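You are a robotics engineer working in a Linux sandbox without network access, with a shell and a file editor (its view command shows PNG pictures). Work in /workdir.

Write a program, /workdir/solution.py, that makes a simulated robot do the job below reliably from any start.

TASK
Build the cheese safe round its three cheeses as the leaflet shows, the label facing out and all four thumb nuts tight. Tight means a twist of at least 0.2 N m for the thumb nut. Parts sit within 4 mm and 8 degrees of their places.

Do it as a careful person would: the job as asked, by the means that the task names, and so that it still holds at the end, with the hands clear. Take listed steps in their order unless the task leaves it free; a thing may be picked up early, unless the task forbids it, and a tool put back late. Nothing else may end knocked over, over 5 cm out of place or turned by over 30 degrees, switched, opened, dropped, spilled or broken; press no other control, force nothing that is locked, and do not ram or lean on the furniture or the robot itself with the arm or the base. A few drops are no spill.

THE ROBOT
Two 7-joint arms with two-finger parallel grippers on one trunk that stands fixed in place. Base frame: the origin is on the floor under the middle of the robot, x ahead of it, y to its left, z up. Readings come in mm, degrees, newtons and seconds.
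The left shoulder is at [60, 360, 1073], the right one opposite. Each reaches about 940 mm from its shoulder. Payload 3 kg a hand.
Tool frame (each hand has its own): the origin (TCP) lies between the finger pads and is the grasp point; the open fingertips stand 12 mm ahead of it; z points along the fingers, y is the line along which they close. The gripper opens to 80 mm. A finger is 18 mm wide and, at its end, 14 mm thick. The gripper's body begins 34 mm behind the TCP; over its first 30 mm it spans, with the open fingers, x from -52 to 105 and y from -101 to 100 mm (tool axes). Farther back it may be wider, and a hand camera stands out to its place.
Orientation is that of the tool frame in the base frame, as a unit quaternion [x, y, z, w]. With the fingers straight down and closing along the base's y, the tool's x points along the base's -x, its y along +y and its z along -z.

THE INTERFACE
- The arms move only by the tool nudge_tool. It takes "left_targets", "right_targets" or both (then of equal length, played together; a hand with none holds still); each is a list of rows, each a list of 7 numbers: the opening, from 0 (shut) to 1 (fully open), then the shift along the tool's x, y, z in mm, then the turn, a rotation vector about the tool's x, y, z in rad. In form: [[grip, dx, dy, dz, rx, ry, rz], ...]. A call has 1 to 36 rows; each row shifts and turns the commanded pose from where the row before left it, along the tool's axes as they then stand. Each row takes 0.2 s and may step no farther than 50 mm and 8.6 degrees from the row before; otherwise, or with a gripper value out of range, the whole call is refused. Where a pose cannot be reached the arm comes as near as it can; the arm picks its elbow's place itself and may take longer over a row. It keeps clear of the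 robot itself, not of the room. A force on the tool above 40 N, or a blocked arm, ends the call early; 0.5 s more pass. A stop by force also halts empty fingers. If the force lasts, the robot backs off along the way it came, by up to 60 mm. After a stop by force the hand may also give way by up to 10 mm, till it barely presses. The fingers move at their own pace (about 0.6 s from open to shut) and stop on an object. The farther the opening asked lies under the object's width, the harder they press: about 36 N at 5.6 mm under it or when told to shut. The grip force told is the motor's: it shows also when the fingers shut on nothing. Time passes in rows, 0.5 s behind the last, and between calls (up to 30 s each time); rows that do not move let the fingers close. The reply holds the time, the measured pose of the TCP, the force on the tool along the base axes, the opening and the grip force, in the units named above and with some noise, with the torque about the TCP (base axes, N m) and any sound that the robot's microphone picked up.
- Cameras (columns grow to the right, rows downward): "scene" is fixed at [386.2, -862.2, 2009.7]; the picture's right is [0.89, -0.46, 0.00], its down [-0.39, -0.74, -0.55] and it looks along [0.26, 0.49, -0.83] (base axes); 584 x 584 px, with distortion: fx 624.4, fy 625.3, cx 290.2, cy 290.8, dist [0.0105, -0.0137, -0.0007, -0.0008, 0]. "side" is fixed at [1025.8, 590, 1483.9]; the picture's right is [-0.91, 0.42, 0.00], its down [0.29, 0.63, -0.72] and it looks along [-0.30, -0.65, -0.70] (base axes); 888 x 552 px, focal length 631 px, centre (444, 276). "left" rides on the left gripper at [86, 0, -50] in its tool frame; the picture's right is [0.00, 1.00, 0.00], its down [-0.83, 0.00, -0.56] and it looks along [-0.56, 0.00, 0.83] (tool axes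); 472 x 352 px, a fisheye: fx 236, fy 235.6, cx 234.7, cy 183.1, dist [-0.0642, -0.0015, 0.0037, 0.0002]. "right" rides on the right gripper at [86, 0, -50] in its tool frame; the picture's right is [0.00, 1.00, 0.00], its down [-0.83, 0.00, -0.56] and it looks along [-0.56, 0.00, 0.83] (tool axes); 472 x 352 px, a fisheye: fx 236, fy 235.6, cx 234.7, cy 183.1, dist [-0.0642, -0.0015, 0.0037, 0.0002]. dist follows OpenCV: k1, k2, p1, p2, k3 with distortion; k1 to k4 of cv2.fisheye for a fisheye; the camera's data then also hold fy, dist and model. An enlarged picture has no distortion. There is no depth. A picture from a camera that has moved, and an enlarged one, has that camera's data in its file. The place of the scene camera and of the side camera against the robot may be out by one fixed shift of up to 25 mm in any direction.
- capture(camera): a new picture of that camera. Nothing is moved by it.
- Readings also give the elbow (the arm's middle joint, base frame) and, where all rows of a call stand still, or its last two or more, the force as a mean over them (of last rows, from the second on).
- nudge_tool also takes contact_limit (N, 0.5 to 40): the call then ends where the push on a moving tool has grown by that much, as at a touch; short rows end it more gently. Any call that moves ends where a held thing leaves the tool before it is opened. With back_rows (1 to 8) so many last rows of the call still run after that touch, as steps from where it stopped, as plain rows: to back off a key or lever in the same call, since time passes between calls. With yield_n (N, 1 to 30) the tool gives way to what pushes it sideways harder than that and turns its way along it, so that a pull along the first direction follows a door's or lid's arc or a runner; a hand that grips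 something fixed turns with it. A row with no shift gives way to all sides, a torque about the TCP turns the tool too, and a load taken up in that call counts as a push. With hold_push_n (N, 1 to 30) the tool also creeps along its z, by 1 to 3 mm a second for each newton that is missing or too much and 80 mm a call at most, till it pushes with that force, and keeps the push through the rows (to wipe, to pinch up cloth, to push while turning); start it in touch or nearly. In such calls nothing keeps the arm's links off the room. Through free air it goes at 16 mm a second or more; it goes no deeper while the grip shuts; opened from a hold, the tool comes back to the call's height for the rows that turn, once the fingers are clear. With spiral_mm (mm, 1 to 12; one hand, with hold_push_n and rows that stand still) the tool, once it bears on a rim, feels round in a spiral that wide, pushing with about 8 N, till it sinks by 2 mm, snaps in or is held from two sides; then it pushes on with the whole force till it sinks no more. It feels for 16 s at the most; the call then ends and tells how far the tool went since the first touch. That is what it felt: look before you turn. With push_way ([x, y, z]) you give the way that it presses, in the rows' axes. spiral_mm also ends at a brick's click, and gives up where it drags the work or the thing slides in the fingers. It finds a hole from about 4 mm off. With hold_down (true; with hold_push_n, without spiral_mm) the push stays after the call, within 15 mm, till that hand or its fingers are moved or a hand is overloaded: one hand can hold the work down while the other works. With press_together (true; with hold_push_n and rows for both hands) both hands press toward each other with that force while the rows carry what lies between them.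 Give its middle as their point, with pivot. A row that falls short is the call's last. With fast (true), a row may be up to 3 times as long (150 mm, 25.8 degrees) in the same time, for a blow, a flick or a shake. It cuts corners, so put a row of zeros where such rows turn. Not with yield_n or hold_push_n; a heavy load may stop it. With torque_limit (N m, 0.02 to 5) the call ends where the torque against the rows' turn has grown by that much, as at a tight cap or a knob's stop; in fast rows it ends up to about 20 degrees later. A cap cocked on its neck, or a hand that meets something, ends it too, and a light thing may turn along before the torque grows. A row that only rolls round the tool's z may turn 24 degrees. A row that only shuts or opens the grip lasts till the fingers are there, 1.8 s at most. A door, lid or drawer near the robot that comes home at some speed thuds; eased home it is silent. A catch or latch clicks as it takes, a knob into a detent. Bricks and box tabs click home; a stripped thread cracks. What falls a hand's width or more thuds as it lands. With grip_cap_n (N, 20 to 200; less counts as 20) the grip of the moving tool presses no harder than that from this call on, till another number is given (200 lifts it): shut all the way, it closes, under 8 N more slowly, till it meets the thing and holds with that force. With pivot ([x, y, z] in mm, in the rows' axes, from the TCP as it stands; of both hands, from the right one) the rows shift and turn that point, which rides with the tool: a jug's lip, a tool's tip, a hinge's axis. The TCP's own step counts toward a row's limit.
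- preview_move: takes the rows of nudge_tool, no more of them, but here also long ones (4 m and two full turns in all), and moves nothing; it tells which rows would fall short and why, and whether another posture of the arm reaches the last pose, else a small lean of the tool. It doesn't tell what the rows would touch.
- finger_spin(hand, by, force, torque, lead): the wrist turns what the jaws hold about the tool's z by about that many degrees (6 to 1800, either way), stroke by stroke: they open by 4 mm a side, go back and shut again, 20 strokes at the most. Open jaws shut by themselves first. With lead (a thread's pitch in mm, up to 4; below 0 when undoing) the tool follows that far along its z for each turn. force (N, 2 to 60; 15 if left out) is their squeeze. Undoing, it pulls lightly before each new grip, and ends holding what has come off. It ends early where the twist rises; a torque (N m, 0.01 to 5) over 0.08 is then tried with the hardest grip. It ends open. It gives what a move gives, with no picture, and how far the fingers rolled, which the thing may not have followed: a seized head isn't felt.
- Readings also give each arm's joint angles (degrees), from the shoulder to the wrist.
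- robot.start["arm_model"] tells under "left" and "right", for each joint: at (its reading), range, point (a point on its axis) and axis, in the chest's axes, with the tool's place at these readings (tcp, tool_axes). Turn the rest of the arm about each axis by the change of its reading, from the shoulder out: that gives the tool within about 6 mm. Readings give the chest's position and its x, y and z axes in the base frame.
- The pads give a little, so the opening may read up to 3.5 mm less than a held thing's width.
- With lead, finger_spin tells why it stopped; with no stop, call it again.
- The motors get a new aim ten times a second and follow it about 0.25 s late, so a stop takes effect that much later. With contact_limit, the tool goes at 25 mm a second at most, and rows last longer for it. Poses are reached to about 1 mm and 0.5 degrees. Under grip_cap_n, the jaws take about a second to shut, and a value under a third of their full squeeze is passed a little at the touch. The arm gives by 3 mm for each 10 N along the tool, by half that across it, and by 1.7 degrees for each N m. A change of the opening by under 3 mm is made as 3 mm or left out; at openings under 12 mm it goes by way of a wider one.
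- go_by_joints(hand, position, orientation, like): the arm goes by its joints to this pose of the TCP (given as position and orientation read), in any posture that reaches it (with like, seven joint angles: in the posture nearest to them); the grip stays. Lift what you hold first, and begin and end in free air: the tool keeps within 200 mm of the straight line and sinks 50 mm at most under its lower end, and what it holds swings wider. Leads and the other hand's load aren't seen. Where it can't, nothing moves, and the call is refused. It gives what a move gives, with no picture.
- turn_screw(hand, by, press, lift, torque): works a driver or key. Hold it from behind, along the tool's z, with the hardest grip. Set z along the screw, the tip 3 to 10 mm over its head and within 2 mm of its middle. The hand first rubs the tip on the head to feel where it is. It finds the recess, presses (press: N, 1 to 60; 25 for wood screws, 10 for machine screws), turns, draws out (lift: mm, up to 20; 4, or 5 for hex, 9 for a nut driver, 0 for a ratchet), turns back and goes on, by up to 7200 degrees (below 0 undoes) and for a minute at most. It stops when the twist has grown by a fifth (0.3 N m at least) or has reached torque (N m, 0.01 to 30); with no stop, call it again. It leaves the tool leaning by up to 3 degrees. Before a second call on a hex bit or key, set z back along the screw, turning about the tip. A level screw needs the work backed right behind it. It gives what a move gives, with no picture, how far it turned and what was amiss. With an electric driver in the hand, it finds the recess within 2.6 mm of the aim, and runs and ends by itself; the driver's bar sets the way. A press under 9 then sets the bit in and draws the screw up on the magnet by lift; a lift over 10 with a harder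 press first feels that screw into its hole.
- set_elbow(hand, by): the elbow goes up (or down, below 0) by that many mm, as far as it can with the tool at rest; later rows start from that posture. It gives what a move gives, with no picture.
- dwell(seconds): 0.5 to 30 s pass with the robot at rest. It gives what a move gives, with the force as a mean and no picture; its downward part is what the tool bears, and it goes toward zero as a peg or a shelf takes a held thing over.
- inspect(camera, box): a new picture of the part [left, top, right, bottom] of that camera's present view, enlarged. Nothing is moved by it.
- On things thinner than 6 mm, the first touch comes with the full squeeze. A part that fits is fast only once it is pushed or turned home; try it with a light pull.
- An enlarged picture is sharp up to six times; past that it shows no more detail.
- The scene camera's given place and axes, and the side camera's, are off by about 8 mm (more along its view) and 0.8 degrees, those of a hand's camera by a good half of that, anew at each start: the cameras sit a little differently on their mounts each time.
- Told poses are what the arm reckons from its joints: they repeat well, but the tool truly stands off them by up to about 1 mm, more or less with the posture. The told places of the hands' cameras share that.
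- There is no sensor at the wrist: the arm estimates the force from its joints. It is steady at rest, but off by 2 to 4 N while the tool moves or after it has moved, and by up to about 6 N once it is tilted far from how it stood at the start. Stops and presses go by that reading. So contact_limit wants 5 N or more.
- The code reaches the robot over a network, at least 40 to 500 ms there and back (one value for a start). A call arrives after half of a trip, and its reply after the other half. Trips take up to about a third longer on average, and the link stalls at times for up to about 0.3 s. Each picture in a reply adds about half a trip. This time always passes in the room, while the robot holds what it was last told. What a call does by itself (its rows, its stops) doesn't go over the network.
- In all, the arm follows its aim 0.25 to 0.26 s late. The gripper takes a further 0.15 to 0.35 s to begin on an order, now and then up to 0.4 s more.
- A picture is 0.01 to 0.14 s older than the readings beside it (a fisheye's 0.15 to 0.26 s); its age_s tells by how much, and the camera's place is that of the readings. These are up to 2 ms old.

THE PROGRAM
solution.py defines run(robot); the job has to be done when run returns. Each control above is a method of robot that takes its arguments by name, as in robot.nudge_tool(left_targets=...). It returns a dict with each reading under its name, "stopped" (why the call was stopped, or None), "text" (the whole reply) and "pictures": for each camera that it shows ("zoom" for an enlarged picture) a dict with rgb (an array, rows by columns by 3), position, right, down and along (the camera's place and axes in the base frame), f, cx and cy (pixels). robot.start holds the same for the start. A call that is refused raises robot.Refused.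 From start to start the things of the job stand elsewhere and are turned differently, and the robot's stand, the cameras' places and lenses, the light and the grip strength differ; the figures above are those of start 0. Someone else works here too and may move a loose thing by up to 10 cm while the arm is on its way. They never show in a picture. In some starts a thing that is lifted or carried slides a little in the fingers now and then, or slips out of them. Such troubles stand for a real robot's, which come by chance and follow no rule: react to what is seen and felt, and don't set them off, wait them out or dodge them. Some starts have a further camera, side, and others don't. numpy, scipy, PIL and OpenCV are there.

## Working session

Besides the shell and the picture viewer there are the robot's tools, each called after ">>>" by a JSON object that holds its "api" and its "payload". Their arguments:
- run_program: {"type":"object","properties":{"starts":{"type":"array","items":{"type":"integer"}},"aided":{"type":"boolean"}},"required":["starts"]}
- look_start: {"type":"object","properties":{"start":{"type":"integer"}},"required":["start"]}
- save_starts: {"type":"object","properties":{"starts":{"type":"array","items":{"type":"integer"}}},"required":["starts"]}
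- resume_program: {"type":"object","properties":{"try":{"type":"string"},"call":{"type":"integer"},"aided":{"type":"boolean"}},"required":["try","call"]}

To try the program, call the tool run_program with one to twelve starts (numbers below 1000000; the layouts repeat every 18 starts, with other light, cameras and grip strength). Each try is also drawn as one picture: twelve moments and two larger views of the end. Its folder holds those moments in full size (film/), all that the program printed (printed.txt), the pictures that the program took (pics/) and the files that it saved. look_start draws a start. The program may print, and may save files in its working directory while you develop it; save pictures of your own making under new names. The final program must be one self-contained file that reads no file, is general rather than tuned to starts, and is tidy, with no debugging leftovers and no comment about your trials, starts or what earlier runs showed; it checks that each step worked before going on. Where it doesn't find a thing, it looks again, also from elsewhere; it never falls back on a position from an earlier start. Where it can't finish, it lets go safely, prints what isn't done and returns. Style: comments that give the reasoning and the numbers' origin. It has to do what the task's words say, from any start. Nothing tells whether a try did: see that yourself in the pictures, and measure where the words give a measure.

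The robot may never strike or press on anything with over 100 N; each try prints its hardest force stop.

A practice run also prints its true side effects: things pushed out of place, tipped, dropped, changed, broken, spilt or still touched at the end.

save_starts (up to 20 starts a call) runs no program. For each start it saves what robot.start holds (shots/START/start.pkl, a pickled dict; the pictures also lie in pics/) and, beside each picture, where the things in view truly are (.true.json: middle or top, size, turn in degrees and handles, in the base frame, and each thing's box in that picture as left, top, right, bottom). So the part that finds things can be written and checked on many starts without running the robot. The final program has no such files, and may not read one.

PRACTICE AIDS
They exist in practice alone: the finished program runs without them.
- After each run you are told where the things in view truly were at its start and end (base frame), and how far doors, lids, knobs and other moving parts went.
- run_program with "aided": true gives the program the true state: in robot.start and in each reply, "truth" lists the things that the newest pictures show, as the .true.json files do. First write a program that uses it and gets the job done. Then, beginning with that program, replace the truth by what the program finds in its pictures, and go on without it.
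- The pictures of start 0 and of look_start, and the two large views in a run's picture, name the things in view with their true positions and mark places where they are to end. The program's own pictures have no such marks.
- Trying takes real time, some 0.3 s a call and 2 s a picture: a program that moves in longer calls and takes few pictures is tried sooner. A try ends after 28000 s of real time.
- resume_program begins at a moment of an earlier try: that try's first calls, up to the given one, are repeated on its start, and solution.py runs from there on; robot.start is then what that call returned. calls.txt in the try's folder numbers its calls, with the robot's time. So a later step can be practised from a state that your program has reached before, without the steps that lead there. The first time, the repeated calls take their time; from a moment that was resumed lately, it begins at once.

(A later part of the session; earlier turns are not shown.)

```bash
cd /workdir; dev/lg 022_start62 13 14 200 | tail -n +151 | grep -v ' play ' ; echo; dev/lg 022_start62 14 17 200 | grep -v ' play '; echo;  dev/lg 022_start62 17 18 200
```

```text
[495 1103] hold nut sup 0.91 d(tool) [ 0. 0.01 -0.51 -0. -0. -0. ] at [ 0.02 0.01 13.73 -0. 0.16 -0. ]
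[500 1109] fit nut sup 0.91 d [ 0.22 0.04 0.15 -0. 0. -0. ] at [ 800.04 -290.22 740.15 -90. 0. ]
[503 1135] STOP
[515 1167] make_out wide short panel sup 0.65 middle [597.85 28.9 744.32] yaw -35 tilt 88 up [-0.01 1. 0.03]
[521 1180] make_out close short panel sup 0.84 middle [598.06 29.36 743.84] yaw -35 tilt 89 up [-0. 1. 0.01]
[539 1224] fit short panel sup 0.68 d [ 0.17 0.42 -0.73 0.11 0.21 0.28] at [ 780. -120.09 748.65 -90.22 0.31]
[547 1241] fit short panel right sup 0.68 d [ 0. -0.64 0. -0.22 0. 0.48] at [-28.69 0.64 114.95 -0.22 0.1 -0.48]
[547 1241] endface foot 19.54999999999994 [-0. -0. -1.5 0. -0.47 -0. ] at [-8.89 0.04 -1.66 -0.22 -0.37 -0.48]
[548 1241] fit base sup 0.65 d [ 0.99 -0.64 0.71 -0.16 -0.12 0.12] at [ 672.88 -460.5 740.71 -89.58 0.2 ]
[549 1241] fit post top sup 0.98 d [ 0.29 1.48 -0.22 -0.01 0. -1.11] at [ 603.86 -554.53 884.49 -0.69 0.01]
[550 1241] fit post top sup 0.98 d [ 0.35 0.44 -0.05 -0.01 0.01 0.11] at [ 743.13 -554.63 884.66 90.53 0.01]
[553 1248] moved 0.10
[556 1251] moved 0.20
[558 1254] moved 0.20
[564 1269] fit short panel sup 0.77 d [ 0.8 -1.55 -0.05 -0.59 0.01 -0.71] at [ 672.77 -553.95 760.66 179.71 0.59]

[564 1269] ===== 14 short panel
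[569 1279] fit short panel sup 0.62 d [-4.62 -0.89 -0.07 -0.02 0.06 0.36] at [835.88 232.78 747.92 156.32 0.07]
[580 1303] fit short panel sup 0.62 d [ 4.14 -0.67 -0.56 -0.08 -0.41 0.16] at [759.44 -96.13 750.13 89.99 0.44]
[589 1321] fit short panel right sup 0.65 d [-0. 0.44 0. 0.13 -0. 0.39] at [-36.2 0.44 115.08 0.16 0.21 179.62]
[589 1321] endface foot 21.649999999999935 [ 0. -0. -0.9 0. -0.25 -0. ] at [-16.4 0.03 -0.92 -0.13 -0.15 -0.39]
[590 1321] fit base sup 0.66 d [-1.53 0.38 0.74 -0.12 -0.13 0.11] at [ 673.25 -458.96 740.74 -89.47 0.18]
[591 1321] fit post top sup 0.97 d [ 0.73 1.63 -0.25 -0. 0.01 -0.08] at [ 604. -365.33 884.49 -89.55 0.01]
[592 1321] fit post top sup 0.99 d [-0.73 0.62 -0.15 -0.01 0.01 0.95] at [ 743.1 -363.93 884.59 -178.52 0.01]
[595 1327] moved 0.00
[598 1330] moved 0.05
[600 1333] moved 0.05
[606 1346] fit short panel sup 0.75 d [ 1.7 -1.11 -0.26 0.12 -0.53 0.2 ] at [ 674.07 -365.07 760.47 0.73 0.54]
[606 1346] ===== 15 labelled panel
[609 1350] fit labelled panel sup 0.81 d [-6.46 -0.11 -0.21 0.07 0.05 0.16] at [795. 136.87 747.5 156.19 0.08]
[620 1371] fit labelled panel sup 0.68 d [ 5.54 0.37 -0.49 0.03 -0.21 -0.07] at [761.27 -74.77 749.35 90.25 0.22]
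[620 1371] label 1.0 seen side 1.0 ratio 2.37
[628 1386] fit labelled panel right sup 0.85 d [-0. 0.41 0. 0.07 0. 0.22] at [-45.22 0.41 114.47 0.33 0.11 179.79]
[628 1386] endface foot 17.04999999999995 [ 0. 0. -1.1 0. -0.75 -0. ] at [-0.64 0.09 -1.8 -0.07 -0.54 -0.23]
[629 1386] fit base sup 0.69 d [ 0.63 0.43 -0.06 -0.07 -0.06 -0.2 ] at [ 673.69 -459.59 739.94 -89.67 0.09]
[630 1386] fit post top sup 1.00 d [-0.55 1.07 0.04 -0. 0. -0.88] at [ 603.69 -553.93 883.97 -0.55 0.01]
[631 1386] fit post top sup 1.00 d [ 0.44 -0.02 -0.08 0. 0.02 -0. ] at [ 603.12 -365.44 883.85 -89.67 0.02]
[634 1392] moved 0.10
[637 1396] moved 0.20
[639 1398] moved 0.25
[641 1406] STOP
[645 1412] fit labelled panel sup 0.65 d [-2.79 -1.73 -2.2 0.43 0.08 -0.66] at [ 605.43 -462.78 757.74 89.68 0.44]
[646 1412] label 1.0 seen side 1.0 ratio 2.16
[646 1412] ===== 16 roof
[648 1417] fit base sup 0.65 d [ 0.05 -0.02 0.08 -0.05 -0.05 0.02] at [ 673.67 -459.63 740.08 -89.64 0.07]
[650 1422] fit roof sup 0.92 d [-0.1 -0.19 0. 0. -0.04 -0.01] at [ 679.24 -689.96 739.86 179.89 0.04]
[656 1435] hold roof sup 0.81 d(tool) [-0.03 -0.11 -0.25 0.13 -0.13 0. ] at [ 0.07 -0.17 26.79 0.13 -0.09 0. ]
[659 1440] hold roof sup 0.83 d(tool) [ 0. -0.11 0.03 -0.06 -0.07 -0.05] at [ 0.04 -0.25 26.82 0.07 -0.16 -0.05]
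[664 1447] fit roof sup 0.83 d [ 0.49 0.51 -0.16 -0.64 0.03 0.12] at [ 674.18 -460.12 883.92 -89.53 0.64]

[664 1447] ===== 17 nut 1
[665 1451] play r11 [ 635. -212.5 807.7 240. -0. 0. ] w38.1 g0.1 F[ 0.7 -0.8 -0.8] 
[666 1451] fit nut sup 1.00 d [ 0.12 0.31 0.19 -0. 0. -0. ] at [ 635.78 -212.52 748.47 -120. 0. ]
[667 1452] play r1 [ 635.7 -212.6 783.6 240. -0. 0. ] w38.1 g0.0 F[-2.7 -0.8 -1.3] 
[668 1454] play r6 [ 636.3 -212.3 763. 240. -0. 0. ] w38.1 g0.1 F[-2.3 -2. -0.5] CL7 
[669 1456] play r1 [ 636.4 -212.4 763.2 240. -0. 0. ] w24.1 g21.7 F[-1.7 -2.3 -0.4] 
[670 1457] play r1 [ 635.6 -212.7 777.7 240. 0.1 -0.06] w24.1 g21.9 F[ 0.7 -2. -2. ] 
[671 1463] play r29 [ 744.1 -554. 943.1 258.8 0.02 -0.16] w24.1 g22.0 F[-1.6 -0.6 -2. ] 
[672 1463] hold nut sup 0.97 d(tool) [ 0. 0.02 -0.72 0. -0. -0. ] at [ 0.41 0.02 14. 0. -0. -0. ]
[673 1463] fit roof sup 0.81 d [ 0.39 0.15 -0.15 -0. 0.09 0.18] at [ 673.83 -460.02 883.85 -89.47 0.09]
[674 1466] play r2 [ 745.4 -552.8 941.9 259.29 0.02 -0.16] w24.1 g21.8 F[-1.3 -1.4 -3.3] 
[676 1470] play r13 [ 743.9 -554.4 941.8 348.75 0.22 0.14] w23.8 g22.3 F[-2.9 -1. -1.9] 
[677 1470] fit rod end sup 1.00 d [-0.19 -0.43 0. 0. -0. -0. ] at [ 744.27 -553.95 905.85 -89.47 0. ]
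[678 1471] play r2 [ 743.5 -553.9 922.5 349.33 0.22 0.14] w23.8 g22.0 F[-1.5 -0.8 -3. ] 
[679 1473] STOP
[679 1473] play r10 [ 744.1 -554. 922.1 349.33 0.22 0.14] w23.8 g21.6 F[-1.8 -1.2 -0.4] CL6 
[680 1477] play r14 [ 743.9 -553.8 920.6 69.64 -0.13 -0.19] w23.8 g21.7 F[-2.9 -1.9 -1. ] 
[681 1478] STOP
[681 1478] play r8 [ 744.1 -554.4 917.8 69.64 -0.13 -0.19] w23.8 g22.8 F[-0.4 -2.8 -2. ] CL6 
[682 1482] play r14 [ 744.4 -553.9 917.4 349.33 0.34 0.03] w24.1 g22.5 F[-0.4 -0.3 -0.3] 
[683 1484] STOP
[683 1484] play r5 [ 744.4 -553.9 917.4 349.33 0.24 -0.09] w24.1 g21.5 F[-1. -0.6 -1.7] CL6 
[684 1487] play r14 [ 745.4 -554.2 916.6 69.22 -0.1 -0.35] w23.8 g22.6 F[ 4.3 -2.5 -1.1] 
[684 1487] PRINT Starting the step again: the nut doesn't go onto its rod.
[685 1489] play l2 [ 641.1 469.3 1021.4 179.89 0.46 -0.11] w19.4 g0.0 F[-0.4 -0.4 0.6] r2 [ 745.4 -554.2 916.6 69.22 -0.1 -0.35] w23.8 g22.2 F[ 4.3 -1.5 -1.4] 
[686 1490] STOP
[686 1490] play r5 [ 744.9 -555.1 918.6 69.38 -0.36 -0.31] w23.8 g22.0 F[ 3.3 -5.8 -4.9] CL12 
[687 1492] STOP
[687 1492] play r5 [ 744.7 -554.1 919.6 69.64 -0.36 -0.31] w23.8 g22.1 F[ 0.6 -1.2 -7.5] CL12 
[688 1494] play r5 [ 743.8 -552.9 936.9 69.64 -0.2 -0.28] w23.8 g21.9 F[ -1.5 -0.8 -12.6] CL12 
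[689 1499] play r25 [ 744.3 -554. 942.2 259.13 -0.18 0.15] w23.8 g21.3 F[ -1.4 0.6 -11.5] 
[690 1499] hold nut sup 0.89 d(tool) [-0. -0.13 6.78 0. -0. -0. ] at [ 0.41 -0.11 20.79 0. -0. -0. ]
[691 1499] fit roof sup 0.26 d [-3.59 4.38 0.18 -0. 0. 3.3 ] at [ 678.17 -456.16 884.18 -86.16 0. ]
[691 1499] fit roof sup 0.26 d [19.01 -8.07 0.08 -0.01 0.03 -6.45] at [ 665.93 -478.87 884.08 -95.92 0.03]
[691 1499] PRINT Starting the step again: the base isn't where it was.
[692 1502] play l2 [ 641.3 469.2 1021.4 179.89 0.46 -0.11] w19.4 g0.0 F[-0.8 -0.1 0.2] r2 [ 744.4 -553.9 942.4 259.13 -0.18 0.15] w23.8 g21.7 F[ -1.6 1.1 -11.9] 
[693 1505] stopped nudge_tool stopped in row 14 (right hand): the held thing left the tool; the commanded pose is now the measured one
[693 1505] play r14 [ 709. -494.9 1071.7 315.7 -0.28 0.38] w0.0 g17.1 F[-2.3 -2.1 -0.2] thud
[693 1505] PRINT Starting the step again: stopped in row 14 (right hand): the held thing left the tool; the commanded pose is now the measured one.
[694 1507] play l2 [ 641. 469.3 1021.5 179.89 0.46 -0.11] w19.4 g0.1 F[0.7 0.3 0.8] r2 [ 709.2 -495.1 1071.5 315.7 -0.39 0.34] w0.0 g16.8 F[-3.4 -0.2 -0.7] 
[695 1508] play r1 [ 709.2 -495.1 1071.5 315.7 -0.39 0.34] w38.1 g0.1 F[-3.5 -0.4 -0.4] 
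[696 1511] play r10 [ 709. -495.5 1116.5 315.7 -0.39 0.34] w38.1 g0.2 F[-1.7 -1.1 -0.7] CL12 
[697 1513] play r3 [ 709.8 -494.6 1049.8 315.59 0.06 0.15] w79.9 g0.1 F[-2.6 -2. 0.2] 
[699 1518] play r18 [ 632.9 -489.3 1030.3 216. -0.07 0.14] w79.9 g0.1 F[ 1.1 -0.5 -0.7] 
[701 1522] play r15 [ 651.6 -414.2 1010.1 116.15 -0.02 0.26] w79.9 g0.1 F[-2.7 -1.1 -0.8] 
[702 1522] make_out wide roof sup 0.75 middle [ 765.76 -544.73 900.62] yaw 94 tilt 0 up [-0. 0. 1.]
[703 1528] play r7 [ 747.9 -498.8 1109.6 110.2 0.13 -0.19] w79.9 g0.0 F[-2.2 -1. -0.8] 
[705 1532] play r14 [ 722.6 -570. 1091.1 210.13 0.08 -0.14] w79.9 g0.1 F[-2.3 -1.8 -0.6] 
[707 1536] play r14 [ 791.9 -580.4 1030.8 310.46 0.15 -0.06] w79.9 g0.1 F[-2.7 -2.3 -0.7] 
[708 1536] make_out close roof sup 0.77 middle [ 765.7 -544.9 900.91] yaw 94 tilt 0 up [0. 0. 1.]
[709 1544] play r20 [ 630.2 -540. 1020.3 180.11 -0.11 0.11] w79.9 g0.2 F[-2.5 -0.7 -0.9] 
[711 1549] play r10 [ 690.7 -449.8 1051. 112.84 0.19 -0.29] w79.9 g0.0 F[ 0.6 0. -0.9] 
[713 1553] play r14 [ 667.8 -522.8 1051. 213.46 -0.03 -0.11] w79.9 g0.0 F[-1.8 -2. -0.4] 
[715 1557] play r14 [ 743.7 -531.7 1051.2 312.87 0.21 0.09] w79.9 g0.0 F[-1.9 -1. 0.1] 
[716 1557] make_out wide nut sup 0.83 middle [ 839.99 -634.93 906.47] yaw -130 tilt 105 up [-0.11 0.96 -0.25]
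[717 1562] play r4 [ 771.9 -638.4 1034.8 305.64 -0.2 -0.1 ] w79.9 g0.1 F[-0.7 -1.4 -2.1] 
[719 1566] play r14 [ 768.1 -645.8 1038. 205.65 0.04 -0.36] w79.9 g0.0 F[-1.9 -0.1 -1. ] 
[721 1571] play r16 [ 792.8 -576.3 1037. 105.69 -0.25 -0.05] w79.9 g0.1 F[-1.6 -1.3 -0.5] 
[722 1571] make_out close nut sup 0.91 middle [ 842.53 -635.24 909.26] yaw -132 tilt 0 up [-0. -0. 1.]
[724 1580] play r14 [ 828.9 -641.8 966.6 206.61 -15.19 0.17] w37.7 g0.1 F[-1.1 -0.2 0.3] 
[725 1580] fit nut sup 0.89 d [-0.26 -0.7 0.14 -0. -0. -0. ] at [ 841.86 -635.56 900.4 -44.63 0. ]
[726 1582] play r1 [ 833.1 -640.2 948.3 206.47 -14.89 -0.04] w37.7 g0.1 F[-2.2 -1. -0.4] 
[727 1584] play r8 [ 840.7 -636.6 917.8 206.47 -14.89 -0.04] w37.7 g0.1 F[-2. -0.8 -0.4] CL7 
[728 1586] play r1 [ 840.7 -635.8 918. 206.57 -14.91 -0.14] w24.1 g21.8 F[-3.6 2. 1.2] 
[729 1587] STOP
[729 1587] play r5 [ 840.9 -637.6 920.5 206.45 -14.63 0.02] w24.1 g22.2 F[ 1.2 -5.3 -4.8] CL12 
[730 1589] play r5 [ 840.1 -636.3 936.6 206.48 -14.75 0.05] w24.1 g21.9 F[ -3.8 0.5 -12.4] CL12 
[731 1590] play r1 [ 840.6 -636.9 952.6 206.48 -14.75 0.05] w24.1 g21.6 F[ -2.9 1.4 -11.1] 
[733 1596] stopped nudge_tool stopped in row 19 (right hand): the force on the tool passed its limit at 44 N (the readings are from after th
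[733 1596] play r32 [ 731.4 -350.9 913.2 213.28 -16.49 0.25] w24.1 g21.7 F[-0.1 0.1 -3.3] 
[733 1596] PRINT Starting the step again: stopped in row 19 (right hand): the force on the tool passed its limit at 44 N (the readings are from after the stop); the commanded pose is now the measured 
[734 1597] play l2 [ 641.1 469.5 1021.4 179.89 0.46 -0.11] w19.4 g0.1 F[-0.2 0.2 1.4] r2 [ 731.7 -350.8 912.8 213.28 -16.49 0.25] w24.1 g22.4 F[ 0.4 1. -2.8] 
[736 1603] play r22 [ 746.9 -497.8 1066. 110.52 -0.16 0.03] w23.8 g22.5 F[ -2.3 0.9 -15.8] 
[738 1608] play r16 [ 721. -569.7 1065.6 210.13 0.36 0.02] w23.8 g21.9 F[ -3.3 -0.5 -16.8] 
[740 1612] play r16 [ 781.6 -578.8 1066.7 310.35 0.2 -0.16] w23.8 g22.5 F[ -1.3 -1.4 -15.7] 
[741 1612] make_out wide roof sup 0.09 middle [ 762.71 -549. 917.08] yaw -98 tilt 0 up [ 0. -0. 1.]
[741 1612] make_out wide roof sup 0.25 middle [ 616.68 -571.73 917.27] yaw 91 tilt 0 up [-0. 0. 1.]
[741 1612] make_out wide roof sup 0.20 middle [ 712.24 -632.19 922.86] yaw 123 tilt 0 up [-0. 0. 1.]
[741 1612] make_out wide roof sup 0.25 middle [ 667.01 -729.84 900.96] yaw 72 tilt 0 up [-0. -0. 1.]
[741 1612] make_out wide roof sup 0.13 middle [ 857.89 -478.81 901.04] yaw 71 tilt 0 up [-0. 0. 1.]
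[741 1612] make_out wide roof sup 0.12 middle [ 610.22 -462.44 757.05] yaw 102 tilt 0 up [ 0. -0. 1.]
[741 1612] make_out wide roof sup 0.16 middle [ 804.86 -635.27 916.91] yaw 57 tilt 0 up [0. 0. 1.]
[741 1612] make_out wide roof sup 0.14 middle [ 653.12 -688.69 757.25] yaw 162 tilt 0 up [0. 0. 1.]
[741 1612] make_out wide roof sup 0.16 middle [ 679.19 -468.44 916.86] yaw 12 tilt 0 up [0. 0. 1.]
[741 1612] make_out wide roof sup 0.25 middle [ 606.2 -585.54 923.17] yaw 148 tilt 0 up [-0. 0. 1.]
[741 1612] make_out wide roof sup 0.12 middle [ 874.13 -405.95 756.96] yaw 2 tilt 0 up [-0. -0. 1.]
[741 1612] make_out wide roof sup 0.13 middle [ 841.25 -713.66 770.93] yaw 78 tilt 0 up [ 0. -0. 1.]
[741 1612] make_out wide roof sup 0.11 middle [ 872.25 -717.29 756.9 ] yaw 68 tilt 0 up [0. 0. 1.]
[741 1612] make_out wide roof sup 0.13 middle [ 918.1 -712.57 922.91] yaw 145 tilt 0 up [-0. 0. 1.]
[741 1612] make_out wide roof sup 0.17 middle [ 745.98 -666.63 917.16] yaw 82 tilt 0 up [-0. 0. 1.]
[741 1612] make_out wide roof sup 0.11 middle [ 782.06 -675.92 757.06] yaw 38 tilt 0 up [ 0. -0. 1.]
[741 1612] make_out wide roof sup 0.06 middle [ 893.39 -512.89 756.97] yaw 82 tilt 0 up [ 0. -0. 1.]
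[741 1612] make_out wide roof sup 0.08 middle [ 775.71 -447.95 917.23] yaw 23 tilt 0 up [-0. 0. 1.]
[742 1650] play l8 [ 590.2 250.2 1080.2 180. -0.23 0. ] w79.6 g0.1 F[-0.8 -0.4 1. ] r34 [ 609.7 -259.7 1135.5 179.77 0.23 0.34] w23.8 g22.3 F[ -0.8 -0.1 -16.3] 
[745 1656] play r18 [ 740.1 -330.1 1065.8 109.79 -0.13 0.19] w23.8 g22.0 F[ -1.3 -0.1 -17.6] 
[746 1659] play l9 [ 660.3 -20.6 1020.4 180.11 0.23 0.11] w79.6 g0.1 F[-0.3 0.2 0.4] 
[749 1664] play l14 [ 719.9 90.3 1010. 89.84 -0.08 -0.08] w79.6 g0.0 F[0.7 0.1 1.2] r16 [ 680. -479.8 1065.7 180. 0.23 0.34] w23.8 g21.4 F[ -2.4 -2.6 -17.7] 
[752 1670] play l8 [ 720.3 330.3 1010.3 109.95 -0.19 -0.13] w79.6 g0.1 F[-1. -0.5 1. ] r19 [ 759.8 -329.8 1065.5 269.68 0.32 0. ] w23.8 g21.5 F[ 0. -1.1 -15.8] 
[754 1670] make_out wide roof sup 0.12 middle [ 776.96 -539.72 923.04] yaw -93 tilt 0 up [-0. -0. 1.]
[754 1670] make_out wide roof sup 0.20 middle [ 693.24 -592.42 923.05] yaw 127 tilt 0 up [0. 0. 1.]
[754 1670] make_out wide roof sup 0.23 middle [ 624.44 -454.96 917.27] yaw 74 tilt 0 up [-0. -0. 1.]
[754 1670] make_out wide roof sup 0.16 middle [ 676.98 -350.13 916.72] yaw 30 tilt 0 up [ 0. -0. 1.]
[754 1670] make_out wide roof sup 0.22 middle [ 612.6 -624.82 901.16] yaw 79 tilt 0 up [0. 0. 1.]
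[754 1670] make_out wide roof sup 0.19 middle [ 623.72 -634.68 757.07] yaw 107 tilt 0 up [-0. 0. 1.]
[754 1670] make_out wide roof sup 0.25 middle [ 560.34 -387.26 901.13] yaw 63 tilt 0 up [-0. 0. 1.]
[754 1670] make_out wide roof sup 0.10 middle [ 773.98 -524.17 917.02] yaw 125 tilt 0 up [ 0. -0. 1.]
[754 1670] make_out wide roof sup 0.18 middle [ 553.65 -542.21 756.98] yaw 157 tilt 0 up [ 0. -0. 1.]
[754 1670] make_out wide roof sup 0.15 middle [ 842.34 -291.12 923.01] yaw 117 tilt 0 up [0. 0. 1.]
[754 1670] make_out wide roof sup 0.22 middle [ 738.98 -699.49 917.05] yaw 127 tilt 0 up [-0. 0. 1.]
[754 1670] make_out wide roof sup 0.24 middle [ 753.3 -742.38 791.29] yaw 116 tilt 17 up [0.28 0.01 0.96]
[754 1670] make_out wide roof sup 0.11 middle [ 734.74 -420.88 923.05] yaw 51 tilt 0 up [ 0. -0. 1.]
[754 1670] make_out wide roof sup 0.25 middle [ 605.02 -500.87 922.92] yaw 120 tilt 0 up [ 0. -0. 1.]
[754 1670] make_out wide roof sup 0.15 middle [ 758.01 -238.13 917.01] yaw -6 tilt 0 up [0. 0. 1.]
[754 1670] make_out wide roof sup 0.01 middle [ 765.44 -422.11 786.1 ] yaw 30 tilt 20 up [-0. 0.34 0.94]
[754 1670] make_out wide roof sup 0.15 middle [ 932.33 -323.24 900.99] yaw 35 tilt 0 up [ 0. -0. 1.]
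[754 1670] make_out wide roof sup 0.13 middle [ 724.42 -627.56 795.57] yaw 30 tilt 20 up [-0.34 -0.01 0.94]
[754 1670] make_out wide roof sup 0.19 middle [ 717.55 -636.04 923.06] yaw 115 tilt 0 up [0. 0. 1.]
[755 1705] play r18 [ 782.9 -578.2 1066.3 309.95 0.1 -0.21] w23.8 g21.6 F[ -1.7 -0.7 -16. ] l10 [ 640. 469.5 1020.7 179.77 0.23 0. ] w79.6 g0.0 F[-1.1 -0.3 0.1] 
[757 1710] play r16 [ 721.3 -569.5 1066.2 210.49 0.14 0.08] w23.8 g22.1 F[ -4.3 -3.1 -16.5] 
[759 1715] play r16 [ 748. -497.4 1066.3 110.36 -0.22 0.12] w23.8 g21.7 F[ -1.7 -2.7 -17.4] 
[760 1715] make_out wide roof sup 0.10 middle [ 780.91 -545.45 923.05] yaw -85 tilt 0 up [-0. 0. 1.]
[760 1715] make_out wide roof sup 0.22 middle [ 668.09 -583.41 923.05] yaw 141 tilt 0 up [ 0. -0. 1.]
[760 1715] make_out wide roof sup 0.20 middle [ 766. -639.34 916.82] yaw 147 tilt 0 up [-0. 0. 1.]
[760 1715] make_out wide roof sup 0.27 middle [ 645.02 -715.79 901. ] yaw 90 tilt 0 up [ 0. -0. 1.]
[760 1715] make_out wide roof sup 0.13 middle [ 611.76 -463.57 756.84] yaw 102 tilt 0 up [-0. 0. 1.]
[760 1715] make_out wide roof sup 0.16 middle [ 669.12 -706.79 796.89] yaw 75 tilt 19 up [-0.32 0.01 0.95]
[760 1715] make_out wide roof sup 0.16 middle [ 675.35 -486.51 901.03] yaw 2 tilt 0 up [-0. -0. 1.]
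[760 1715] make_out wide roof sup 0.26 middle [ 598.57 -583.56 923.11] yaw 156 tilt 0 up [-0. 0. 1.]
[760 1715] make_out wide roof sup 0.12 middle [ 790.93 -473.3 900.84] yaw 95 tilt 0 up [-0. 0. 1.]
[760 1715] make_out wide roof sup 0.14 middle [ 773.71 -711.49 917.04] yaw 107 tilt 0 up [ 0. -0. 1.]
[760 1715] make_out wide roof sup 0.11 middle [ 853.08 -413.13 771.01] yaw 1 tilt 0 up [-0. -0. 1.]
[760 1715] make_out wide roof sup 0.12 middle [ 843.49 -716.42 757.08] yaw 83 tilt 0 up [-0. -0. 1.]
[760 1715] make_out wide roof sup 0.15 middle [ 884.7 -712.29 771.02] yaw 60 tilt 0 up [-0. -0. 1.]
[760 1715] make_out wide roof sup 0.12 middle [ 935.99 -712.44 757.05] yaw 148 tilt 0 up [-0. -0. 1.]
[760 1715] make_out wide roof sup 0.09 middle [ 751.82 -675.83 757.08] yaw 83 tilt 0 up [0. 0. 1.]
[760 1715] make_out wide roof sup 0.11 middle [ 835.49 -563.52 900.93] yaw 148 tilt 0 up [0. 0. 1.]
[760 1715] make_out wide roof sup 0.16 middle [ 886.26 -494.57 900.85] yaw 92 tilt 0 up [0. 0. 1.]
[761 1750] stopped nudge_tool stopped in row 19 (right hand): the held thing left the tool; the commanded pose is now the measured one
[761 1750] play l7 [ 582.2 289.6 1080. 200.15 -0.13 -0.09] w79.6 g0.0 F[-0.2 -0.4 -0.2] r30 [ 718.1 -247.1 1066. 185.04 -0.1 0.23] w0.0 g17.4 F[-2.9 -3.3 -0.9] thud
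[761 1750] PRINT Starting the step again: stopped in row 19 (right hand): the held thing left the tool; the commanded pose is now the measured one.
[762 1751] play l2 [ 582.2 289.7 1080. 200.15 -0.13 -0.09] w79.6 g0.2 F[-0.2 -0.3 -0.3] r2 [ 718. -247. 1066.1 185.04 -0.1 0.23] w0.0 g17.6 F[-2.3 -3. 0. ] 
[763 1752] play r1 [ 718. -247. 1066.1 185.04 -0.1 0.23] w38.1 g0.0 F[-2.3 -2.9 -0.2] 
[764 1756] play r11 [ 718.1 -246.9 1116.1 185.04 -0.1 0.23] w38.1 g0.0 F[-2.5 -1.1 1. ] CL12 
[765 1759] play r11 [ 748.6 -498. 1009.5 110.27 0.16 -0.03] w79.9 g0.1 F[-1.9 -0.7 1.2] l6 [ 639.4 470.2 1019.7 180. 0.11 0.11] w79.6 g0.0 F[ 0.3 -0.1 0.4] 
[767 1764] play r14 [ 722.9 -570.9 1009.6 210.38 0.25 0.05] w79.9 g0.1 F[-2.1 -2.8 -0.1] 
[769 1768] play r14 [ 797.8 -583. 1009.4 310.2 0.2 -0.16] w79.9 g0.1 F[ 0.1 -2.1 -0.8] 
[770 1768] make_out wide roof sup 0.25 middle [ 759.69 -567.69 900.76] yaw -90 tilt 0 up [0. 0. 1.]
[771 1775] play l8 [ 590.2 250. 1079.3 180.11 -0.11 0. ] w79.6 g0.1 F[-0.4 1.4 1.8] r19 [ 609.4 -260.5 1079.5 180.23 -0.23 -0.34] w79.9 g0.0 F[-2.1 -2.3 0.5] 
[774 1780] play r14 [ 739.4 -330.1 1050.4 109.79 -0.16 0.03] w79.9 g0.1 F[-2.4 -1.8 0.6] 
[775 1782] play l9 [ 660.2 -20.7 1019.6 180.11 -0. -0.11] w79.6 g0.1 F[0.2 0.3 0.7] 
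[778 1787] play l14 [ 719.9 90.1 1010.5 89.84 0.08 0.24] w79.6 g0.1 F[-1.3 -0.7 1.3] r11 [ 680.4 -480.4 1009.8 179.89 -0.11 0.11] w79.9 g0.0 F[-1.3 -3.1 -1. ] 
[781 1791] play l8 [ 719.9 330. 1009.7 110.11 0.07 -0.09] w79.6 g0.1 F[-0.6 -0.5 0. ] r14 [ 759.3 -329.4 1009.8 270.32 0.08 -0.41] w79.9 g0.1 F[-1.9 -2.9 -1. ] 
[783 1791] make_out wide roof sup 0.16 middle [ 778.61 -538.11 756.71] yaw -90 tilt 0 up [0. 0. 1.]
[783 1791] make_out wide roof sup 0.38 middle [ 796.3 -238.44 916.64] yaw 178 tilt 0 up [ 0. -0. 1.]
[783 1791] make_out wide roof sup 0.35 middle [ 780.04 -235.88 922.62] yaw 178 tilt 0 up [-0. -0. 1.]
[783 1791] make_out wide roof sup 0.16 middle [ 703.09 -260.65 901. ] yaw 85 tilt 0 up [-0. 0. 1.]
[783 1791] make_out wide roof sup 0.14 middle [ 764.66 -166.87 916.99] yaw 26 tilt 0 up [0. 0. 1.]
[783 1791] make_out wide roof sup 0.23 middle [ 942.93 -261.59 770.8 ] yaw 179 tilt 0 up [0. 0. 1.]
[783 1791] make_out wide roof sup 0.19 middle [ 771.35 -315.32 922.97] yaw 173 tilt 0 up [-0. 0. 1.]
[783 1791] make_out wide roof sup 0.21 middle [ 953.25 -251.04 757.16] yaw 178 tilt 0 up [ 0. -0. 1.]
[783 1791] make_out wide roof sup 0.18 middle [ 935.48 -180.07 771.09] yaw 179 tilt 0 up [-0. -0. 1.]
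[783 1791] make_out wide roof sup 0.15 middle [ 821.18 -164.93 900.76] yaw 36 tilt 0 up [0. 0. 1.]
[783 1791] make_out wide roof sup 0.03 middle [809.39 272.92 756.98] yaw 107 tilt 0 up [0. 0. 1.]
[783 1791] make_out wide roof sup 0.14 middle [ 955.97 -172.96 757.04] yaw -5 tilt 0 up [-0. -0. 1.]
[783 1791] make_out wide roof sup 0.06 middle [ 823.57 -172.44 774.85] yaw 25 tilt 9 up [-0.15 0.03 0.99]
[783 1791] make_out wide roof sup 0.04 middle [847.1 148.93 764.89] yaw 99 tilt 0 up [0. 0. 1.]
[783 1791] make_out wide roof sup 0.03 middle [ 806.4 -324.57 775.03] yaw 40 tilt 8 up [-0.14 0. 0.99]
[783 1791] make_out wide roof sup 0.14 middle [ 821.54 -341.85 922.98] yaw 27 tilt 0 up [0. 0. 1.]
[783 1791] make_out wide roof sup 0.18 middle [ 669.12 -225.1 923.03] yaw 127 tilt 0 up [ 0. -0. 1.]
[784 1825] play r7 [ 798.2 -582.8 1009.9 310.46 0.1 0.05] w79.9 g0.1 F[-1.9 -2.7 0.9] l10 [ 640.8 470.5 1019.3 180. -0.11 0.23] w79.6 g0.1 F[ 0.3 -0.8 1. ] 
[786 1829] play r14 [ 722. -570.4 1009.8 210.27 -0.25 -0.05] w79.9 g0.1 F[-1.2 -1.9 0.8] 
[788 1834] play r14 [ 748.7 -497.8 1009.5 110.27 0.35 0.1 ] w79.9 g0.1 F[-2.7 -4.2 -2.2] 
[789 1834] make_out wide roof sup 0.24 middle [ 759.26 -566.69 900.93] yaw -90 tilt 0 up [0. 0. 1.]
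[790 1840] play l7 [ 581.4 289.9 1079.7 199.81 -0.04 -0.23] w79.6 g0.1 F[0.9 0.3 0.8] r14 [ 601.9 -219.4 1079.3 200.04 0.15 0.21] w79.9 g0.1 F[-3.1 -2. -0.5] 
[793 1845] play r14 [ 732.1 -289.8 1049.6 129.84 0.21 0.1 ] w79.9 g0.0 F[-2.4 -2.6 0.2] 
[794 1848] play l9 [ 652.2 19.8 1019.9 199.92 0.09 -0.13] w79.6 g0.0 F[0.5 1.2 0.4] 
[797 1852] play l14 [ 712.1 129.8 1010.3 110.11 -0.35 -0.1 ] w79.6 g0.1 F[-0.6 -1.4 0. ] r12 [ 672.2 -439.6 1009.6 200.15 -0. -0. ] w79.9 g0.1 F[-1.5 -4.1 -1.9] 
[800 1857] play l8 [ 711.7 369.9 1010. 129.95 0.05 -0.1 ] w79.6 g0.1 F[0.7 0.4 0. ] r14 [ 752.1 -289.9 1049.5 290.11 -0. 0. ] w79.9 g0.0 F[-0.4 -2.6 -1.4] 
[802 1857] make_out wide roof sup 0.15 middle [ 762.78 -530.67 922.95] yaw -87 tilt 0 up [-0. -0. 1.]
[802 1857] make_out wide roof sup 0.38 middle [ 795.67 -240.28 901.43] yaw 177 tilt 0 up [0. 0. 1.]
[802 1857] make_out wide roof sup 0.28 middle [ 794.98 -245.89 901.48] yaw 178 tilt 0 up [0. 0. 1.]
[802 1857] make_out wide roof sup 0.22 middle [ 687.14 -233.97 916.93] yaw 178 tilt 0 up [ 0. -0. 1.]
[802 1857] make_out wide roof sup 0.22 middle [ 791.42 -321.29 916.75] yaw 177 tilt 0 up [0. 0. 1.]
[802 1857] make_out wide roof sup 0.23 middle [ 908.21 -252.53 900.4 ] yaw 178 tilt 0 up [-0. 0. 1.]
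[802 1857] make_out wide roof sup 0.14 middle [ 900.25 -234. 777.64] yaw 1 tilt 7 up [-0.13 0. 0.99]
[802 1857] make_out wide roof sup 0.15 middle [ 772.59 -186.78 917.25] yaw 88 tilt 0 up [-0. -0. 1.]
[802 1857] make_out wide roof sup 0.18 middle [ 799.99 -184.16 757.03] yaw -2 tilt 0 up [-0. -0. 1.]
[802 1857] make_out wide roof sup 0.09 middle [779.2 256.02 764.97] yaw 92 tilt 0 up [ 0. -0. 1.]
[802 1857] make_out wide roof sup 0.18 middle [ 676.15 -249.31 901.03] yaw 112 tilt 0 up [-0. 0. 1.]
[802 1857] make_out wide roof sup 0.14 middle [ 826.31 -335.19 922.91] yaw 34 tilt 0 up [-0. -0. 1.]
[802 1857] make_out wide roof sup 0.04 middle [ 850.77 -338.27 772.15] yaw 31 tilt 9 up [-0. 0.15 0.99]
[802 1857] make_out wide roof sup 0.09 middle [ 688.74 -208.76 796.7 ] yaw 135 tilt 20 up [0.35 0.01 0.94]
[802 1857] make_out wide roof sup 0.03 middle [852.79 164.62 757.01] yaw 114 tilt 0 up [0. 0. 1.]
[802 1857] EXC Traceback (most recent call last):
[802 1857] PRINT 
[803 1889] play l2 [ 711.7 369.8 1010.1 129.95 0.05 -0.1 ] w79.6 g0.0 F[0.7 0.4 0. ] r2 [ 752.1 -290. 1049.5 290.04 -0. 0. ] w79.9 g0.1 F[-0.6 -2.6 -1.2] 
[804 1891] play l8 [ 640.2 470.4 1020. 179.77 -0.11 0.11] w79.6 g0.0 F[ 0.3 -1.2 0.2] 
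[805 1895] play r15 [ 630. -539.9 1020. 179.89 -0.34 -0.11] w79.9 g0.0 F[ 1.2 -1.1 0. ] 
```

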